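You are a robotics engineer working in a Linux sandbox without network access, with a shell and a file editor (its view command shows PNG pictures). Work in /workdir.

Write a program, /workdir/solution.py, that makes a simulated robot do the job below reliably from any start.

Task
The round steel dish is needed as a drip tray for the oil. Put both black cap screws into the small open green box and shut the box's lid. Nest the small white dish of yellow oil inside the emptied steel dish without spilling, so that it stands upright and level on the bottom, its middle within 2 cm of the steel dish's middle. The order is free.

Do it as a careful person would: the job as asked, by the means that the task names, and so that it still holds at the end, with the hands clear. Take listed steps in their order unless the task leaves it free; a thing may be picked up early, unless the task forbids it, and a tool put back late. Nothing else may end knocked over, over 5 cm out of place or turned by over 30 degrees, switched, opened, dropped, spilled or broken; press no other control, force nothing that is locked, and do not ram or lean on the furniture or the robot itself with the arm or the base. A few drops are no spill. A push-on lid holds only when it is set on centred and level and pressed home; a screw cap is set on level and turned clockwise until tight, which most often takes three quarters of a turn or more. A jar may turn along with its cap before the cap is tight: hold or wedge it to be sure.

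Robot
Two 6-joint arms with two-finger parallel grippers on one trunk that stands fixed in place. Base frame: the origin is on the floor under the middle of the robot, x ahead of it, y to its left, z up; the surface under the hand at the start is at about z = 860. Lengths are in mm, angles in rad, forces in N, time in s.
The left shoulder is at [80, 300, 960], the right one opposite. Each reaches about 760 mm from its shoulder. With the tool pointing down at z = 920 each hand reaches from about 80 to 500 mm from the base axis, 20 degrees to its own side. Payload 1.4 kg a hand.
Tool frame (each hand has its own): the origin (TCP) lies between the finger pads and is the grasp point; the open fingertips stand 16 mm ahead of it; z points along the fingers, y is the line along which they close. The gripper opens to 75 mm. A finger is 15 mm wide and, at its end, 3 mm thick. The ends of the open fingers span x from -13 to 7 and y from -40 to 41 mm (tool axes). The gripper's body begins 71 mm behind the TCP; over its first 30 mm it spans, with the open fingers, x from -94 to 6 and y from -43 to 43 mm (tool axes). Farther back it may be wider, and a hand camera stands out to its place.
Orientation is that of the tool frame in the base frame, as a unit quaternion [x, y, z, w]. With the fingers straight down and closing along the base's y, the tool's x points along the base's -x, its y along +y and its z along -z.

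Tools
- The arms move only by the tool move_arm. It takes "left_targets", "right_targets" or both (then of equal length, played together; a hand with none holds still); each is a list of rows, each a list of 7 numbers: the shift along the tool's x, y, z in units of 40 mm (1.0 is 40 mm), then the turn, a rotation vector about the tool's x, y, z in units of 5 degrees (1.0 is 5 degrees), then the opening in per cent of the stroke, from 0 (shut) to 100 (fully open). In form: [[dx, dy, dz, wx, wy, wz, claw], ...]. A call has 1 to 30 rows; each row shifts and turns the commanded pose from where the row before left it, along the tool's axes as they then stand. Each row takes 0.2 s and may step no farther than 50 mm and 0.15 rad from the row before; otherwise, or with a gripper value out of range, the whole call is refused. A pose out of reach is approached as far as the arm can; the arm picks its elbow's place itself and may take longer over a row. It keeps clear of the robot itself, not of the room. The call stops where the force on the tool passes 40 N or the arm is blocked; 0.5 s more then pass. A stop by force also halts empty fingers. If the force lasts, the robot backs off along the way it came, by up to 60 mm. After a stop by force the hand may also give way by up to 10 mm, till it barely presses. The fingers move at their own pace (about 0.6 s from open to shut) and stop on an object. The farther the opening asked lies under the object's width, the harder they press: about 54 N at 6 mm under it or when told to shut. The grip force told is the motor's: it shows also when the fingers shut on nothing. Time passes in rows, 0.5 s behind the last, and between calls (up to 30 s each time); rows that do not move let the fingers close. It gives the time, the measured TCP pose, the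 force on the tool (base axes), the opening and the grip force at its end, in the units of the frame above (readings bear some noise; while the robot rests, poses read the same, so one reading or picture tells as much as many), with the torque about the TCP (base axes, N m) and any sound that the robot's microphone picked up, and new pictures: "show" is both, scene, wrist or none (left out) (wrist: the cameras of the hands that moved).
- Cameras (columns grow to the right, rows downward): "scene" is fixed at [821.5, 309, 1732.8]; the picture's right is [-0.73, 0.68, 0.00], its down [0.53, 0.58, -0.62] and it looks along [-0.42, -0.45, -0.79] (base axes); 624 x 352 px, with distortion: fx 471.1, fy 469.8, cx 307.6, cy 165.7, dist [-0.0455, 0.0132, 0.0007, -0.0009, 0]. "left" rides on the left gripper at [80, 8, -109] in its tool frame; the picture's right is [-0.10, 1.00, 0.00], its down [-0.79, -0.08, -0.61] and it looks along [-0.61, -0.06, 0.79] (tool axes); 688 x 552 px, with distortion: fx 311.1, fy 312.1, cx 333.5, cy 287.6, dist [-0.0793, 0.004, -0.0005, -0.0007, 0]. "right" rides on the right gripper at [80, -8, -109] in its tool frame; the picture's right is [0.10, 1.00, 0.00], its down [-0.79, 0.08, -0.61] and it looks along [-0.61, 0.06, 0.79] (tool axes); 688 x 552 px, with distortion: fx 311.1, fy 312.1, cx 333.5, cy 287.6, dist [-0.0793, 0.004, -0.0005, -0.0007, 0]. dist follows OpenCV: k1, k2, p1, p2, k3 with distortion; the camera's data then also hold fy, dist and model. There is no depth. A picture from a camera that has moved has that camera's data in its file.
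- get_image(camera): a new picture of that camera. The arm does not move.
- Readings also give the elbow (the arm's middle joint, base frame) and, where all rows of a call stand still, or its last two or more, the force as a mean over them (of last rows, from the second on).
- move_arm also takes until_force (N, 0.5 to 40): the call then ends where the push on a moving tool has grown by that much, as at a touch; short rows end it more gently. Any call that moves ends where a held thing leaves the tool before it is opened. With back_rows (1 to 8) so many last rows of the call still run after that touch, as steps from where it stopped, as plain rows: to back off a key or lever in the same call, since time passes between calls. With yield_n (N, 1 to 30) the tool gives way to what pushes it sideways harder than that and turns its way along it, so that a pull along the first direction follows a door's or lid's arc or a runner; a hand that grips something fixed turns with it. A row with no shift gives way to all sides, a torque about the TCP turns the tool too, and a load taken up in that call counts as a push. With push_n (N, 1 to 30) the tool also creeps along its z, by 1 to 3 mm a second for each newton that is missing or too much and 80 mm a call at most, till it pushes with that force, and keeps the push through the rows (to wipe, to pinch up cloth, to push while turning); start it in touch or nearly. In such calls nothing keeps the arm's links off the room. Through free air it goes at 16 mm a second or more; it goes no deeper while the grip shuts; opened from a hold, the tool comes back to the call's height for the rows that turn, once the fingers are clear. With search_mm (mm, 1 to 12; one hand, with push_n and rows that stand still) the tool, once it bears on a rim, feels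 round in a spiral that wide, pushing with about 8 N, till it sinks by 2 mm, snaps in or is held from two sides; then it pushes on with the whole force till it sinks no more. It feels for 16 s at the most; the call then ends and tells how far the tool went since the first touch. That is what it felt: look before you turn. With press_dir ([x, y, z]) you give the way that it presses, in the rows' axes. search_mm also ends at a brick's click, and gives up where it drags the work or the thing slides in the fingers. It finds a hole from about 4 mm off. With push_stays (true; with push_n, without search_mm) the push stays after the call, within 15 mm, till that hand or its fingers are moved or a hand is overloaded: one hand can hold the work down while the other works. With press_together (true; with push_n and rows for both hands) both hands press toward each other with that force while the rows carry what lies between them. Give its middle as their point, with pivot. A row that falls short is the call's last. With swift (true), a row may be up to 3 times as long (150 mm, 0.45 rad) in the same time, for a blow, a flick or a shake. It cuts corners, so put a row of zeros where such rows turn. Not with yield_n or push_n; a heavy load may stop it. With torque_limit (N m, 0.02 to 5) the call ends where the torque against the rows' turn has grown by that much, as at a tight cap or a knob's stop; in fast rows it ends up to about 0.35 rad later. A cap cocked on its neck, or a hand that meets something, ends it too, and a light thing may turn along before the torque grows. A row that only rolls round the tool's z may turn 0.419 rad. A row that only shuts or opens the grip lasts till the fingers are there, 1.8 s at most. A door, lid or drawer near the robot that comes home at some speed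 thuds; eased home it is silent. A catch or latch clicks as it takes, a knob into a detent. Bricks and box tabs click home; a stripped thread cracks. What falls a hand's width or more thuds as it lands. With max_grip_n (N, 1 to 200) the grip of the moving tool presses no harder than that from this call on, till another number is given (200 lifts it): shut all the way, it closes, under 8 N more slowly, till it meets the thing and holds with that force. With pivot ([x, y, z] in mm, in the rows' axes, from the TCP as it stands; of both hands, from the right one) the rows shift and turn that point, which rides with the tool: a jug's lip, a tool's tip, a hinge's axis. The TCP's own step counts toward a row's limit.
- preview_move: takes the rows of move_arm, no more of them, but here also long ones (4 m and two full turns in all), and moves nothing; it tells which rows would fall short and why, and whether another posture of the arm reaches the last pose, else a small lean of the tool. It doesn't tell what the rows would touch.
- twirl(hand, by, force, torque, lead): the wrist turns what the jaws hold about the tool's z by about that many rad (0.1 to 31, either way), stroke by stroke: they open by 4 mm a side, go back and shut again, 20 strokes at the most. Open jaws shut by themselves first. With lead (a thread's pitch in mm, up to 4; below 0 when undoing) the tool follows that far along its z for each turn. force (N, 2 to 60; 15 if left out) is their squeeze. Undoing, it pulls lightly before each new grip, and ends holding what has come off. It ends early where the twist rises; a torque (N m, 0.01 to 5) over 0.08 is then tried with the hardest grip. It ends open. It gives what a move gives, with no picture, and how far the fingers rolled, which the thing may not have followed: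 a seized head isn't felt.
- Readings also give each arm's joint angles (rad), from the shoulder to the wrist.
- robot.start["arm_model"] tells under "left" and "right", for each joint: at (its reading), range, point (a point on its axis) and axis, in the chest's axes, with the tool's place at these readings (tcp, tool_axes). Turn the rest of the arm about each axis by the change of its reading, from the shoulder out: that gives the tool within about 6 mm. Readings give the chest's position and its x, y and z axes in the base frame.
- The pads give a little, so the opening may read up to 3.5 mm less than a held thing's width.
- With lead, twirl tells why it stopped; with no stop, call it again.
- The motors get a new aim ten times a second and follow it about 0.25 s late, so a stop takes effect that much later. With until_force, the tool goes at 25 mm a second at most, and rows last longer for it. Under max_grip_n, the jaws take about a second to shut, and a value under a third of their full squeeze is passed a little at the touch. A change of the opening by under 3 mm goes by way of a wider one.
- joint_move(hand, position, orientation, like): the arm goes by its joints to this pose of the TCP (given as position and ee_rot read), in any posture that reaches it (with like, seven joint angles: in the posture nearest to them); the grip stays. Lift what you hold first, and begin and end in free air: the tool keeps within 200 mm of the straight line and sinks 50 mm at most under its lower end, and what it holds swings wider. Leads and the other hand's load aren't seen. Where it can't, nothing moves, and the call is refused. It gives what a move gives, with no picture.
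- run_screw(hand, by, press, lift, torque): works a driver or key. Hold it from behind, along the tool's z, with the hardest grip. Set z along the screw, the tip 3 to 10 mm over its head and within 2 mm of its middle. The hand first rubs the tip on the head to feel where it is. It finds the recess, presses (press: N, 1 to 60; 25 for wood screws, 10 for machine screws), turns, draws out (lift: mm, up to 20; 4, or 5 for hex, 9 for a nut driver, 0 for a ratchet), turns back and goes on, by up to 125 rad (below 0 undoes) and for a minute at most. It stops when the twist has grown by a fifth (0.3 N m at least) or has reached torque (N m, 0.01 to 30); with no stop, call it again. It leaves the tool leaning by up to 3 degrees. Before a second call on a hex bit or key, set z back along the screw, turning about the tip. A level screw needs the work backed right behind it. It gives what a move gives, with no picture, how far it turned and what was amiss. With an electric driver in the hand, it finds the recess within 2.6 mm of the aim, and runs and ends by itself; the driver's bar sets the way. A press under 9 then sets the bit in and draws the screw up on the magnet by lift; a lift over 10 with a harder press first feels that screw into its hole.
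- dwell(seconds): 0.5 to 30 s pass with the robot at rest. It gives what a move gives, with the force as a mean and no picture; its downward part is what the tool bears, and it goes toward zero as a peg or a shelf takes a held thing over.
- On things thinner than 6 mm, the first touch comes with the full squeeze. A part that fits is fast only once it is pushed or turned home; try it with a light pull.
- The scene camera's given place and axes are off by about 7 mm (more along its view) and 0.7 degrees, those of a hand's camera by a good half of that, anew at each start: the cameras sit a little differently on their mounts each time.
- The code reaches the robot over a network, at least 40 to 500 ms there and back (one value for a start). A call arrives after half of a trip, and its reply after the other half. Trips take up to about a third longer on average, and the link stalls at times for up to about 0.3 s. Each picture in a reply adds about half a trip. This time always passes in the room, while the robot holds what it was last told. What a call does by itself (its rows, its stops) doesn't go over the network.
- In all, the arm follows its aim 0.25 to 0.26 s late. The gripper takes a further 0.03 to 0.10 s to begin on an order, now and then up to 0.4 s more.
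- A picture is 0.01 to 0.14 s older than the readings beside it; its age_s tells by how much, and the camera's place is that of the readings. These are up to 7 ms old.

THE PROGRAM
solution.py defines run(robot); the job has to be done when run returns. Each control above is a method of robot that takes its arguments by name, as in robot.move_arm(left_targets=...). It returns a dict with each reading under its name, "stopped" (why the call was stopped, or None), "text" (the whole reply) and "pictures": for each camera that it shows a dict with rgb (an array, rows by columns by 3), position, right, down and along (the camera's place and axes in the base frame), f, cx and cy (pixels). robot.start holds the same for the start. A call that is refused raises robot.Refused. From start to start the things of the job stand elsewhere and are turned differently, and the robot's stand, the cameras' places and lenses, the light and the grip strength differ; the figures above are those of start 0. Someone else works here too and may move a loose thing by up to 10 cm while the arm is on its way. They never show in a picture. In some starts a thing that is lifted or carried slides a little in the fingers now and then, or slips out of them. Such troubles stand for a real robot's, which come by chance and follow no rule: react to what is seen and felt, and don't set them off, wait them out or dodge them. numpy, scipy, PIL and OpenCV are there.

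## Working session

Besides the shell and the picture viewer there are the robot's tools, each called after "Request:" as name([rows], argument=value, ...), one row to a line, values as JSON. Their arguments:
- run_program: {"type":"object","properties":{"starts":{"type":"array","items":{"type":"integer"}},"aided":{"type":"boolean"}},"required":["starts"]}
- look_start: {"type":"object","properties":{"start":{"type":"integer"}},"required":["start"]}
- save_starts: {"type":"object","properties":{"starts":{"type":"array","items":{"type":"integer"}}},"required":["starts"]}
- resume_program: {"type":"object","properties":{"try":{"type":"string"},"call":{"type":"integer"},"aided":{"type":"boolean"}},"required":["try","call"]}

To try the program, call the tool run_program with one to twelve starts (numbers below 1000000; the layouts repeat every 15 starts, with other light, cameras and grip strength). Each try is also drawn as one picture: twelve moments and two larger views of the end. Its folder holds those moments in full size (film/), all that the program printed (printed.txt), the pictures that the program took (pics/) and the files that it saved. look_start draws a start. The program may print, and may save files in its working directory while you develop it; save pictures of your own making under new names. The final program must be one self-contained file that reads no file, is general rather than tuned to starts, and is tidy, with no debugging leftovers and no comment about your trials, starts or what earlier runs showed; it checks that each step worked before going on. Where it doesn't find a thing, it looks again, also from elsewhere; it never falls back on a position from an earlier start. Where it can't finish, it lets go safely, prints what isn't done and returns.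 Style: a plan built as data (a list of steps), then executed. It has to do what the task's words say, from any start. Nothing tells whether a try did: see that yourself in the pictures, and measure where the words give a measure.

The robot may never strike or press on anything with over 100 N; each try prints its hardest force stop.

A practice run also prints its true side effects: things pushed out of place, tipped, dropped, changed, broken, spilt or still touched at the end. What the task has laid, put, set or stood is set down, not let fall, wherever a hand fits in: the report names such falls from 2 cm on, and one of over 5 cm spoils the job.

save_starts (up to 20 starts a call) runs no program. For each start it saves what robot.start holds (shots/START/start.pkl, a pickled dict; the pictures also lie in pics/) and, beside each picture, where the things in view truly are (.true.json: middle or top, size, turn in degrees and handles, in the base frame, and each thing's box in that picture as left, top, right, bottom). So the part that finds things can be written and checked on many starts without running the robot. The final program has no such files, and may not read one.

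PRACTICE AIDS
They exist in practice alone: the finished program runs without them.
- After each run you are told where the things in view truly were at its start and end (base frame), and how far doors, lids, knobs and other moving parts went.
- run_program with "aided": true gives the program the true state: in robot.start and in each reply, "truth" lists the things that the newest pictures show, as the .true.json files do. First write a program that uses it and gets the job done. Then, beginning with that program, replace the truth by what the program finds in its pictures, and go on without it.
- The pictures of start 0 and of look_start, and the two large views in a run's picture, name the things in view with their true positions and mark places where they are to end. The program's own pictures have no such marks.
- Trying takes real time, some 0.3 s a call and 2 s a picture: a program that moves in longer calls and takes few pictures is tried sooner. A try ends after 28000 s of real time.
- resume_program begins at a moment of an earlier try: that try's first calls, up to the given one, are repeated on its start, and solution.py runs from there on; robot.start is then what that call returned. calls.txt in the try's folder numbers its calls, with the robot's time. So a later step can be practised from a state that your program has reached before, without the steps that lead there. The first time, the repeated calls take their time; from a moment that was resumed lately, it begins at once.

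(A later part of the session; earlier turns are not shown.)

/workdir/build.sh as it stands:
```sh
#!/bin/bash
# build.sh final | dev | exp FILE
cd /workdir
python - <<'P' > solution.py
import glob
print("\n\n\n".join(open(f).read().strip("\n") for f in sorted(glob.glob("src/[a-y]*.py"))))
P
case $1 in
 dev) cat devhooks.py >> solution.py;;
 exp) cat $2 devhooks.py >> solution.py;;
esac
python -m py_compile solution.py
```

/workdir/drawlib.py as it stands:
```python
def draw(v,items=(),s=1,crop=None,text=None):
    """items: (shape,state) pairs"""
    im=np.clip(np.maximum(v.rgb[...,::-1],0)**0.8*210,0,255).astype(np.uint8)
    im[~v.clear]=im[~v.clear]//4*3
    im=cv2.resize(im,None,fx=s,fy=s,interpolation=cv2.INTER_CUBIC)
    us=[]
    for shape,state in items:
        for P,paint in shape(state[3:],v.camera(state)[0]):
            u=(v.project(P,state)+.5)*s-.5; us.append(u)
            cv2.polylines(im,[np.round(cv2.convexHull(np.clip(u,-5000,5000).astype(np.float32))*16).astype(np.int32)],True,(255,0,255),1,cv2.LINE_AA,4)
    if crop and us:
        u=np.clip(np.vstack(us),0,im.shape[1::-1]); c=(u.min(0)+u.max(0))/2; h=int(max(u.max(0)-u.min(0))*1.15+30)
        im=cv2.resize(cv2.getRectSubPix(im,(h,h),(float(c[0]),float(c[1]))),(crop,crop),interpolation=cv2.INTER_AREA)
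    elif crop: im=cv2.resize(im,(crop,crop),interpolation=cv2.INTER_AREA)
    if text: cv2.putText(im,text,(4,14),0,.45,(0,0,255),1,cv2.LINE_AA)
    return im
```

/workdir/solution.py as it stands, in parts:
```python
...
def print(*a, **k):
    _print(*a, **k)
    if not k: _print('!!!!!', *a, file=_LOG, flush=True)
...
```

```bash
cd /workdir && cat src/g_job.py src/h_run.py
```

```text
# ---------------------------------------------------------------- the job

class Job:
    """What is known of the things, and the steps that work on them. A step that does not work out raises Miss."""

    def __init__(self, robot):
        self.robot, self.left, self.right = robot, Hand(robot, "left"), Hand(robot, "right")
        self.steel = self.bowl = self.box = None
        self.screw, self.other_screws, self.stowed, self.fallen_at = None, [], [], None
        self.bowl_slipped = False

    # ---- getting about

    def obstacles(self, *but):
        known = {"steel": (self.steel, steel_posts), "bowl": (self.bowl, bowl_posts),
                 "box": (self.box, wall_posts), "lid": (self.box, lid_posts)}
        return [shape(numbers) for name, (numbers, shape) in known.items() if numbers is not None and name not in but]

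    def travel(self, hand, goal):
        """Goes to a pose, as high on the way as it takes to pass over everything."""
        start = hand.pose
        if distance(start, goal) < 15:
            return hand.settle(goal, 4, 2)
        terrain, points = Terrain(self.obstacles(), 18, 18), hand.points()
        top = max(terrain.lowest(position, points @ axes.T) for position, axes in between(start, goal, 12))
        up, down = (raised(pose, max(top - pose[0][2], 0)) for pose in (start, goal))
        way = between(start, up, 35) + between(up, down, 70) + between(down, goal, 35)[:-1]
        hand.move([hand.leaned(*pose) for pose in way] + [goal], 36)
        if distance(hand.pose, goal) > 60:
            raise Miss(f"the {hand.side} hand did not get where it was sent")

    def close_in(self, hand, place, plan, look_again):
        """Hovers at the start of a planned course till its thing is seen to stay in its place; gives the course."""
        course = plan()
        for _ in range(6):
            self.travel(hand, course[0])
            before, place = place, look_again()
            shift, change = np.r_[place[:2] - before[:2], 0], np.linalg.norm(place[:3] - before[:3])
            course = [(position + shift, axes) for position, axes in course] if change < 12 else plan()
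            if change < 4:
                self.travel(hand, course[0])
                return course
        raise Miss("the thing does not stay in its place")

    # ---- looking

    def views(self, hand, place):
        """Views of a place from straight on, then from either side, as far as the hand reaches them."""
        for back, aside, height in ((45, 0, 135), (80, 0.7, 170), (80, -0.7, 170)):
            azimuth = hand.azimuth(place) + aside
            pose = hand.leaned(at(place, height) - back * heading(azimuth), aim(azimuth, 0.4))
            least = Terrain(self.obstacles(), 18, 25).lowest(pose[0], hand_points(hand.width) @ pose[1].T)
            pose = hand.leaned(*raised(pose, max(least - pose[0][2], 0)))
            if hand.reaches(*pose):
                self.travel(hand, pose)
                yield hand.look()

    def sweep(self, hand):
        """Views of all the bench that a hand reaches."""
        for azimuth in (0.0, 0.45, -0.45, 0.85, -0.85):
            yield from islice(self.views(hand, hand.shoulder + 560 * heading(azimuth)), 1)

    def floor_at(self, place):
        return STEEL_FLOOR if self.steel is not None and place is not None and apart(place, self.steel) < 70 else 0.0

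    def spot(self, view, name, near, hand=None):
        """Seeks a thing in a view; where it is found, notes its numbers and the level of the hand that looked."""
        floor = np.array([0, 0, self.floor_at(near) if name == "bowl" else 0])
        view.level = view.level - floor
        if name == "box":
            fit = find_box(view, near, LID_ANGLES if near is None else (self.box[3],))
            fit = fit or near is not None and find_box(view, near, LID_ANGLES)
        else:
            fit = find_bowl(view, near) if name == "bowl" else find_steel(view, near)
        view.level = view.level + floor
        if fit:
            setattr(self, name, fit.state[3:])
        if fit and hand:
            hand.adopt(view, fit.state[:3] + floor)
        return bool(fit)

    def scene(self):
        return View(self.robot.get_image(camera="scene")["pictures"]["scene"])

    def sight(self, hand, name):
        """Finds a thing round its last place, else where the scene camera sees it, else anywhere; gives the view."""
        for lead in ("last place", "scene"):
            if self.spot(self.scene(), name, None) if lead == "scene" else getattr(self, name) is not None:
                for view in self.views(hand, getattr(self, name)):
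                    if self.spot(view, name, getattr(self, name), hand):
                        return view
        for view in self.sweep(hand):
            if self.spot(view, name, None, hand):
                return view
        raise Miss(f"the {NAMES[name]} is not to be seen")

    def resight(self, hand, name):
        """A thing's numbers from a look where the hand is, else from above."""
        if not self.spot(hand.look(), name, getattr(self, name), hand):
            self.sight(hand, name)
        return getattr(self, name)

    def spot_screw(self, view, near, within, likely=on_head):
        """Notes the screws outside the box that a view shows round a place, and takes the nearest as the next one."""
        view.level_spread, found = np.minimum(view.level_spread, [0.01, 0.01, 2.5]), []
        for floor, screen in ((0.0, []), (STEEL_FLOOR, near_wall(self.steel, view.camera()[0]))):
            def wanted(place):
                return self.floor_at(place) == floor and apart(place, near) < within and apart(place, self.box) > 37
            view.hide(screen, 6)
            found += find_screws(view, floor, wanted, likely)
        if found:
            self.screw, *self.other_screws = sorted(found, key=lambda screw: apart(screw.foot, near))
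            self.right.adopt(view, self.screw.fit.state[:3])
        return bool(found)

    def seek_screw(self, near, within):
        """Whether a screw is seen round a place from any side; the nearer big thing tells the hand's level."""
        name = min(("steel", "box"), key=lambda name: apart(getattr(self, name), near))
        for view in self.views(self.right, near):
            self.spot(view, name, getattr(self, name), self.right)
            if self.spot_screw(view, near, within):
                return True
        return False

    def resight_screw(self):
        """Where the screw's shank is now. A flat view tells its side but hardly its distance, which is then kept."""
        hand, near, view = self.right, self.screw.foot, self.right.look()
        if self.floor_at(near):
            self.spot(view, "steel", self.steel, hand)
        ray = near - view.camera()[0]
        ahead, flat = unit(ray * [1, 1, 0]), unit(ray)[2] > -0.5
        if self.spot_screw(view, near, 16 if flat else 25, self.screw.rest):
            self.screw = self.screw._replace(foot=self.screw.foot - flat * ((self.screw.foot - near) @ ahead) * ahead)
        elif not self.seek_screw(near, 130):
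            raise Miss("the screw is gone from its place")
        return self.shank()

    def shank(self):
        return self.screw.foot + 24 * self.screw.axis

    # ---- the steps

    def survey(self):
        """Lifts the hands and finds the three big things; what an arm hides now may have shown at first."""
        for hand in (self.left, self.right):
            hand.move([hand.leaned(*raised(hand.pose, max(BENCH + 140 - hand.position[2], 0)))], 40)
        scenes = self.scene(), View(self.robot.start["pictures"]["scene"])
        missing = [name for name in NAMES if not any(self.spot(view, name, None) for view in scenes)]
        for name in missing:
            hand = self.left if name == "bowl" else self.right
            self.sight(hand, name)
            self.park(hand.side)

    def stow_screw(self, count):
        """Brings the number of screws in the box up to a count."""
        hand = self.right
        while len(self.stowed) < count:
            if hand.load is None and self.find_loose_screw():
                self.pick_screw()
            if hand.load:
                self.seat_screw()

    def find_loose_screw(self):
        """Finds a screw that is still out; tells False if the one that fell can only be in the box."""
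        hand = self.right
        hand.opening = 36.0
        if self.fallen_at is not None:
            if self.seek_screw(self.fallen_at, 140 if self.floor_at(self.fallen_at) == 0 else 200):
                return True
            in_box, self.fallen_at = apart(self.fallen_at, self.box) < 60, None
            if in_box:
                self.stowed.append(np.array([0, 0, -15.0]))
                return False
        view = self.sight(hand, "steel")
        near_side = self.steel - 5 * heading(hand.azimuth(self.steel))[:2]
        if self.spot_screw(view, near_side, 75) or self.seek_screw(self.steel, 180):
            return True
        if any(self.spot_screw(view, hand.position, 220) for view in self.sweep(hand)):
            return True
        raise Miss("no loose screw is to be seen")

    def pick_screw(self):
        hand = self.right

        def plan():
            others = [screw_posts(other.foot, other.axis) for other in self.other_screws]
            return screw_grasp(hand, self.screw.foot, self.screw.axis, self.obstacles() + others)

        _, pose = self.close_in(hand, self.shank(), plan, self.resight_screw)
        self.fallen_at = self.screw.foot
        hand.move([raised(pose, 12)], 10)
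        hand.move([pose], 6)
        if hand.position[2] > pose[0][2] + 7:
            raise Miss("a finger came down on something")
        hand.settle(pose, 3)
        hand.grip(0)
        foot, axis = hand.axes.T @ (self.screw.foot - hand.position), hand.axes.T @ self.screw.axis
        lengthwise = abs(axis[1]) > 0.7
        thickness = SCREW_LENGTH if lengthwise else 2 * SCREW_HEAD if self.screw.rest is on_tip else 2 * SCREW_SHANK
        if not thickness - 6 < hand.width < thickness + 3:
            raise Miss("the fingers did not get the screw")
        middle, axis = (foot + 16 * axis) * [1, 0, 1], unit(axis * ([0, 1, 0] if lengthwise else [1, 0, 1]))
        hand.take("screw", middle - 16 * axis, axis)
        hand.move([raised(hand.pose, 20)], 8)

    def seat_screw(self):
        hand = self.right

        def plan():
            foot, axes, _, _ = box_frames(self.box)
            inmates = [screw_posts(foot + axes @ spot, UP) for spot in self.stowed]
            return screw_seat(hand, self.box, hand.load[1:3], self.obstacles(), inmates)

        self.sight(hand, "box")
        if self.box[3] < 1.3:
            raise Miss("the box is not open")
        hover, door, *inside = self.close_in(hand, self.box, plan, lambda: self.resight(hand, "box"))
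        hand.move([door], 8)
        if hand.position[2] > door[0][2] + 10:
            raise Miss("the screw came down on the box's rim")
        hand.move(inside, 6)
        foot, axes, _, _ = box_frames(self.box)
        spot = (hand.load_place() - foot) @ axes
        hand.release(hand.width + RELEASE)
        hand.move([inside[0], door, hover], 10)
        self.fallen_at = foot
        if self.spot_screw(self.sight(hand, "box"), foot, 90):
            raise Miss("the screw did not stay in the box")
        self.stowed.append(np.r_[spot[:2], BOX_FLOOR])
        self.fallen_at = None

    def shut_lid(self):
        """Pushes the lid over in one stroke and home in another, harder each time that it is seen not to be shut."""
        hand, clicked = self.right, False
        self.sight(hand, "box")
        hand.grip(0)
        for stroke in range(5):
            end = 0.75 if self.box[3] > 1.25 else -0.2 - 0.04 * stroke

            def plan():
                return lid_stroke(hand, self.box, end, self.obstacles("box", "lid"))

            course = self.close_in(hand, self.box, plan, lambda: self.resight(hand, "box"))
            hand.move(course[1:2], 12)
            hand.move(course[2:], 6)
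            clicked = clicked or "click" in hand.reading["text"]
            self.box[3] = end + 0.14 if end > 0 else 0.0
            hand.move([raised(course[-1], 25)], 12)
            self.sight(hand, "box")
            if self.box[3] < (0.12 if clicked else 0.04) and end < 0:
                return
        raise Miss("the lid does not go home")

    def nest_bowl(self):
        hand = self.left
        if hand.load is None:
            self.pick_bowl()
        self.seat_bowl()
        self.check_bowl()

    def pick_bowl(self):
        hand = self.left
        hand.opening = BOWL_OPENING
        self.sight(hand, "steel")
        self.sight(hand, "bowl")

        def foot():
            return at(self.bowl, self.floor_at(self.bowl))

        def plan():
            return bowl_pinch(hand, foot(), self.steel, self.obstacles("bowl"))

        _, pose = self.close_in(hand, self.bowl, plan, lambda: self.resight(hand, "bowl"))
        hand.move([raised(pose, 13)], 6)
        hand.settle(raised(pose, 13), 3, 2)
        hand.move([pose], 4)
        # Fingers that reach too deep shut on the wall's knee and stay wide; the bowl would swing out of that grip.
        for rise in (0, 2.5, 5):
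            hand.settle(raised(pose, rise), 2, 3)
            hand.grip(0)
            if THINNEST_WALL < hand.width < THICKEST_WALL:
                return hand.take("bowl", hand.axes.T @ (foot() - hand.position), hand.axes.T @ UP)
            hand.grip(BOWL_OPENING)
        raise Miss("the fingers did not get the bowl's wall")

    def over(self, place, height):
        """The left hand's pose that holds the bowl level, so high over a place."""
        axes = self.left.load.taken_at[1]
        return at(place, height) - axes @ self.left.load.foot, axes

    def carry_bowl(self, pose, pace):
        """Moves the bowl to a pose; where the opening tells that it has turned in the fingers, it is set down."""
        hand = self.left
        hand.move([pose], pace)
        if hand.width > THICKEST_WALL + 1.5:
            self.bowl_slipped = True
            self.set_bowl_down(hand.load_place())
            raise Miss("the bowl turned in the fingers")

    def bring_bowl(self):
        """Carries the bowl just over the bench as far as the way is free, and lifts it there to pass the rim."""
        hand = self.left
        start = hand.load_place()
        low = max(self.floor_at(start) + SKIM, start[2] - BENCH)
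        terrain, points = Terrain(self.obstacles("bowl"), 15, 4), hand.points()
        way = between(self.over(start, low), self.over(self.steel, low), 5)
        way = [self.over(start, low), *takewhile(lambda pose: terrain.clears(pose, points), way)]
        for pose, pace in ((way[0], 5), (way[-1], 12), (raised(way[-1], CARRY - low), 8)):
            self.carry_bowl(pose, pace)
            hand.settle(pose, 5, 2)

    def seat_bowl(self):
        hand = self.left
        self.bring_bowl()
        for _ in range(3):
            before = self.steel
            self.carry_bowl(self.over(before, CARRY), 12)
            if not self.spot(hand.look(), "steel", before, hand):
                self.carry_bowl(self.over(before + 70 * heading(hand.azimuth(before) + 2.4)[:2], CARRY), 12)
                if not self.spot(hand.look(), "steel", before, hand):
                    raise Miss("the steel dish is not to be seen under the bowl")
            if apart(before, self.steel) < 12:
                hand.settle(self.over(self.steel, CARRY), 4, 2)
                return self.set_bowl_down(self.steel)
        raise Miss("the steel dish does not stay in its place")

    def set_bowl_down(self, place):
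        hand, floor = self.left, self.floor_at(place)
        hand.move([self.over(place, floor + 10)], 7)
        hand.move([self.over(place, floor)], 3)
        self.bowl = place[:2].copy()
        hand.release(BOWL_OPENING)
        hand.move([raised(hand.pose, 40)], 8)

    def check_bowl(self):
        view = self.sight(self.left, "steel")
        view.level_spread = np.array([0.015, 0.015, 2.0])
        if not self.spot(view, "bowl", self.steel):
            raise Miss("the bowl is not seen standing in the steel dish")
        if apart(self.bowl, self.steel) > 15:
            raise Miss("the bowl stands off the steel dish's middle")

    def park(self, side):
        hand = getattr(self, side)
        self.travel(hand, hand.leaned(hand.shoulder + [330, 0, 50], aim(0, 0.3)))

    # ---- after a miss

    def regroup(self):
        """Notes where a thing has fallen, and frees and lifts a hand that is down among the things."""
        for hand in (self.left, self.right):
            if hand.load and not hand.holds():
                if hand.load.name == "bowl":
                    self.bowl, self.bowl_slipped = hand.load_place()[:2], True
                else:
                    self.fallen_at = hand.load_place()
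                hand.load = None
            if hand.load is None and hand.position[2] < BENCH + 90:
                hand.grip(max(hand.width + RELEASE, hand.opening))
                hand.move([raised(hand.pose, 30)], 10)

    def let_go(self):
        """Puts what is still held back where it was taken, and draws both hands back."""
        for hand in (self.left, self.right):
            if hand.load:
                above = raised(hand.load.taken_at, CARRY)
                hand.move([raised(hand.pose, max(above[0][2] - hand.position[2], 0))], 8)
                if hand.load.name == "bowl":
                    hand.move([above], 12)
                else:
                    self.travel(hand, above)
                hand.move([hand.load.taken_at], 6)
                hand.release(hand.width + 20)
            self.park(hand.side)


# Each step: what it brings about, how, and which earlier step it needs.
Step = namedtuple("Step", "goal action arguments needs")
PLAN = [
    Step("find the things", Job.survey, (), None),
    Step("first screw into the box", Job.stow_screw, (1,), "find the things"),
    Step("second screw into the box", Job.stow_screw, (2,), "first screw into the box"),
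    Step("shut the box's lid", Job.shut_lid, (), "second screw into the box"),
    Step("right hand clear", Job.park, ("right",), None),
    Step("nest the bowl of oil in the steel dish", Job.nest_bowl, (), "second screw into the box"),
    Step("left hand clear", Job.park, ("left",), None),
]
TRIES = 8


def attempt(job, action, *arguments):
    """Runs an action; tells whether it worked."""
    try:
        action(job, *arguments)
        return True
    except (Miss, job.robot.Refused, ValueError, cv2.error) as trouble:
        print(f"{action.__name__}: {trouble}")
        return False


def carry_out(job, step):
    for _ in range(TRIES):
        if attempt(job, step.action, *step.arguments):
            return True
        attempt(job, Job.regroup)
    attempt(job, Job.let_go)
    return False


def run(robot):
    job, done = Job(robot), {None}
    for step in PLAN:
        if step.needs in done and carry_out(job, step):
            done.add(step.goal)
    undone = [step.goal for step in PLAN if step.goal not in done]
    print("Not done: " + "; ".join(undone) if undone else "All steps are done.")
    if job.bowl_slipped:
        print("The bowl slipped on the way, so oil may have been spilt.")
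```

```bash
cd /workdir && ls runs/037_start230 && cat runs/037_start230/printed.txt | head -20 && cat runs/037_start230/dbg.txt | head -90
```

```text
calls.txt
dbg.txt
film
film.png
pics
printed.txt
solution.py
v00.jpg
v01.jpg
v01.pkl
v02.jpg
v02.pkl
v03.jpg
v03.pkl
v04.jpg
v04.pkl
v05.jpg
v05.pkl
v06.jpg
v06.pkl
v07.jpg
v07.pkl
v08.jpg
v08.pkl
v09.jpg
v09.pkl
v10.jpg
v10.pkl
v11.jpg
v11.pkl
v12.jpg
v12.pkl
v13.jpg
v13.pkl
v14.jpg
v14.pkl
v15.jpg
v15.pkl
v16.jpg
v16.pkl
v17.jpg
v17.pkl
v18.jpg
v18.pkl
v19.jpg
v19.pkl
v20.jpg
v20.pkl
v21.jpg
v21.pkl
v22.jpg
v22.pkl
v23.jpg
v23.pkl
v24.jpg
v24.pkl
stow_screw: a finger came down on something
All steps are done.
   TRUE cap screw [580.0, -25.0, 890.0] -90.0 0 
   TRUE cap screw [580.0, -75.0, 890.0] -90.0 0 
   TRUE cap screw box [542.0, -290.0, 887.0] -167.0 0 
   TRUE cap screw box lid [532.0, -248.0, 941.0]   120.0
   TRUE dish of linseed oil [625.0, 128.0, 875.0] 30.0 0 
   TRUE steel parts dish [580.0, -50.0, 881.0] -90.0 0 
#1 t2.2 l 7r 119.4mm -> [ 397.7  303.  1000.6] F [ 1.9  0.5 -0.4] w 75.2 
#2 t4.2 r 7r 120.0mm -> [ 396.9 -303.   998.3] F [-1.2 -0.1 -2.1] w 75.2 
  v0 find_steel lv [0. 0.] 0.1 n [567.6 -47.3] [] m0.71/153
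  v0 find_bowl lv [0. 0.] 0.1 n [609.  132.8] [] m0.97/75
  v0 find_box lv [ 0. -0.] -0.0 n [ 522.5 -287.1] [191.9 121. ] m1.00/96
===== find_loose_screw
#4 t10.2 r 17r 268.6mm -> [525.7 -66.4 997. ] F [5.5 2.2 1.7] w 36.0 
  v1 find_steel lv [-0.5  2.5] -2.7 n [581.9 -42.9] [] m0.77/233
  v1 find_screws NONE
  v1 find_screws lv [-0.5  2.5] -2.4 n [582.6 -17.7] [] m0.92/51 on_head lv [-0.5  2.5] -2.1 n [581.6 -68.2] [] m1.00/56 on_head
===== pick_screw
  screw_grasp [576.1 -70.7 909. ] tilt 32 q [24. 39. 37. 61. -0.  0.] open 36 
#6 t14.4 r 8r 74.2mm -> [577.2 -70.4 953.6] F [-7.8 -2.4 -2.4] w 36.0 
  v2 find_steel lv [-0.6  2.4] -3.6 n [582.8 -43.7] [] m0.73/231
  v2 find_screws NONE
  v2 find_screws lv [-0.5  2.3] -2.7 n [582.6 -68.8] [] m1.00/79 on_head
#8 t17.0 r 4r 20.4mm -> [576.7 -71.8 921.7] F [7.  3.9 1.5] w 36.0 
#9 t18.0 r 2r 11.0mm -> [577.8 -73.3 909.4] F [7.6 4.3 1.9] w 36.0 
#10 t18.9 r 2r 6.2mm -> [577.4 -70.7 913. ] F [ 7.4  1.8 -0.5] w 36.0 
   TRUE cap screw [581.0, -77.0, 890.0] -89.0 0 
#11 t20.1 r 2r 0.0mm -> [577.2 -70.6 913. ] F [1.3 1.4 0.7] w 10.8 
   TRUE cap screw [579.0, -78.0, 907.0] -88.0 0 
#12 t21.5 r 4r 8.1mm -> [574.7 -71.8 929.7] F [-4.4 -2.7 -2. ] w 10.8 
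===== seat_screw
   TRUE cap screw [478.0, -288.0, 979.0] -109.0 8 
#13 t26.3 r 21r 247.1mm -> [ 478.5 -288.6  999.4] F [-0.6  0.6 -1.5] w 10.8 
  v3 find_box lv [1.2 2.4] -1.9 n [ 544.1 -290.6] [191.6 119.8] m0.99/213
  screw_seat [ 546.9 -283.7  901.9] tilt 32 q [-2. 56. 68. 51. 15. -7.] open 0.0 fall 2.1
   TRUE cap screw [542.0, -291.0, 957.0] -99.0 9 
#15 t30.0 r 9r 67.1mm -> [ 541.2 -294.1  977.3] F [ 4.6 -0.6  2.5] w 10.8 
  v4 find_box lv [1.2 2. ] -2.4 n [ 544.3 -288.6] [191.5 120. ] m0.87/318
   TRUE cap screw [542.0, -291.0, 949.0] -99.0 9 
#17 t31.5 r 2r 13.7mm -> [ 540.6 -292.3  968.8] F [-2.6 -0.7  0.2] w 10.8 
   TRUE cap screw [540.0, -291.0, 921.0] -99.0 10 
#18 t33.1 r 5r 27.3mm -> [ 539.2 -291.8  941.4] F [ 4.6 -0.2  2.3] w 10.8 
   TRUE cap screw [548.0, -280.0, 885.0] -98.0 10 
#19 t36.0 r 12r 40.6mm -> [ 546.7 -280.7  904.9] F [ 0.7 -1.9  1.5] w 10.8 
   TRUE cap screw [549.0, -283.0, 878.0] -102.0 0 
   TRUE cap screw box [543.0, -293.0, 887.0] -167.0 0 
   TRUE cap screw box lid [533.0, -251.0, 941.0]   120.1
#20 t37.2 r 2r 0.0mm -> [ 547.  -280.3  904.4] F [ 0.2 -0.5  1.5] w 18.8 
   TRUE cap screw [549.0, -282.0, 878.0] -103.0 0 
#21 t40.4 r 13r 80.4mm -> [ 539.5 -293.5  967.7] F [-4.1  0.8 -3.3] w 18.8 
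#22 t43.1 r 11r 49.6mm -> [ 500.1 -289.1  999.2] F [ 4.2  0.  -0.1] w 18.8 
  v5 find_box lv [1.4 2.4] -2.8 n [ 544.5 -290.4] [191.6 119.6] m1.00/279
  v5 find_screws NONE
  v5 find_screws NONE
===== find_loose_screw
#24 t47.7 r 18r 229.2mm -> [542.1 -61.7 999.1] F [-3.1 -0.7  0.2] w 35.6 
  v6 find_steel lv [-0.6  2.4] -2.9 n [582.6 -43.7] [] m0.81/240
  v6 find_screws NONE
  v6 find_screws lv [-0.6  2.4] -2.2 n [583.6 -18.3] [] m0.98/55 on_head
===== pick_screw
  screw_grasp [577.6 -21.5 908.4] tilt 37 q [28. 39. 39. 53. -0.  0.] open 36 
#26 t51.8 r 9r 72.4mm -> [577.7 -25.2 952.8] F [-3.6 -2.   1.4] w 35.6 
  v7 find_steel lv [-1.3  3.1] -4.2 n [578.4 -40.5] [] m0.85/208
  v7 find_screws NONE
  v7 find_screws lv [-1.3  3.1] -4.1 n [579.6 -15.2] [] m0.99/81 on_head
#28 t54.1 r 2r 16.1mm -> [572.7 -18.8 947.4] F [7.4 3.4 0.7] w 35.6 
#29 t54.9 r 1r 4.0mm -> [573.6 -17.3 953.2] F [-3.3 -2.4 -2. ] w 35.6 
  v8 find_steel lv [-1.3  3.2] -5.4 n [578.1 -40.7] [] m0.83/199
  v8 find_screws NONE
  v8 find_screws lv [-1.4  3.1] -5.3 n [579.4 -15.3] [] m0.96/83 on_head
#31 t57.6 r 3r 28.2mm -> [572.2 -18.7 927.4] F [5.9 3.3 0.9] w 35.6 
#32 t58.7 r 3r 25.6mm -> [574.9 -16.8 922.2] F [-0.2  0.   1.9] w 35.6 
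!!!!! stow_screw: a finger came down on something
===== regroup
#33 t59.9 r 2r 0.0mm -> [574.6 -16.5 921.1] F [ 0.9 -0.1  2.4] w 43.6 
#34 t61.5 r 5r 35.8mm -> [575.4 -15.7 952.2] F [-7.7 -5.6 -1.5] w 43.6 
===== find_loose_screw
#35 t63.9 r 9r 73.8mm -> [539.1 -38.8 996.5] F [-1.2 -0.1 -3.1] w 35.6 
  v9 find_steel lv [-1.   2.4] -4.2 n [582.1 -44.8] [] m0.80/240
  v9 find_screws NONE
  v9 find_screws lv [-1.   2.4] -3.5 n [583.2 -19.5] [] m0.99/60 on_head
===== pick_screw
  screw_grasp [577.2 -22.7 908.4] tilt 37 q [28. 39. 39. 53. -0.  0.] open 36 
#37 t68.6 r 9r 70.0mm -> [576.9 -22.  957.5] F [-1.6 -0.2 -0.1] w 35.6 
  v10 find_steel lv [-1.1  2.5] -5.0 n [580.8 -43. ] [] m0.86/188
  v10 find_screws NONE
  v10 find_screws lv [-1.1  2.4] -4.5 n [581.7 -17.7] [] m0.99/83 on_head
#39 t71.3 r 5r 19.2mm -> [576.4 -19.1 924.7] F [11.9  5.8  1.9] w 35.6 
#40 t72.2 r 2r 12.0mm -> [576.6 -20.1 913.8] F [6.2 3.8 2.4] w 35.6 
   TRUE cap screw [581.0, -26.0, 890.0] -90.0 1 
#41 t73.4 r 2r 0.0mm -> [576.2 -19.6 913.8] F [7.3 2.5 0.5] w 11.2 
```

```bash
cd /workdir && awk 'length>120 {print FILENAME": "FNR}' src/*.py; ./build.sh final && cp solution.py final_v3.py && wc -l solution.py && grep -n "open(\|pickle\|truth\|import \|imwrite\|print(" solution.py; python - <<'P'
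import ast,re,collections
src=open('/workdir/solution.py').read()
t=ast.parse(src)
names=collections.Counter(re.findall(r'[A-Za-z_][A-Za-z_0-9]*',src))
defs=set()
for n in ast.walk(t):
    if isinstance(n,(ast.FunctionDef,ast.ClassDef)): defs.add(n.name)
    if isinstance(n,ast.Name) and isinstance(n.ctx,ast.Store): defs.add(n.id)
    if isinstance(n,ast.Attribute) and isinstance(n.ctx,ast.Store): defs.add(n.attr)
    if isinstance(n,ast.alias): defs.add(n.asname or n.name)
    if isinstance(n,ast.arg): defs.add(n.arg)
print([d for d in defs if names[d]<2])
P
python -m pyflakes solution.py 2>&1 | head
```

```text
1351 solution.py
7:from collections import namedtuple
8:from itertools import islice, product, takewhile
10:import cv2
11:import numpy as np
12:from scipy.ndimage import gaussian_filter1d, maximum_filter, minimum_filter
13:from scipy.spatial.transform import Rotation
1330:        print(f"{action.__name__}: {trouble}")
1349:    print("Not done: " + "; ".join(undone) if undone else "All steps are done.")
1351:        print("The bowl slipped on the way, so oil may have been spilt.")
[]
python3.13: No module named pyflakes
```

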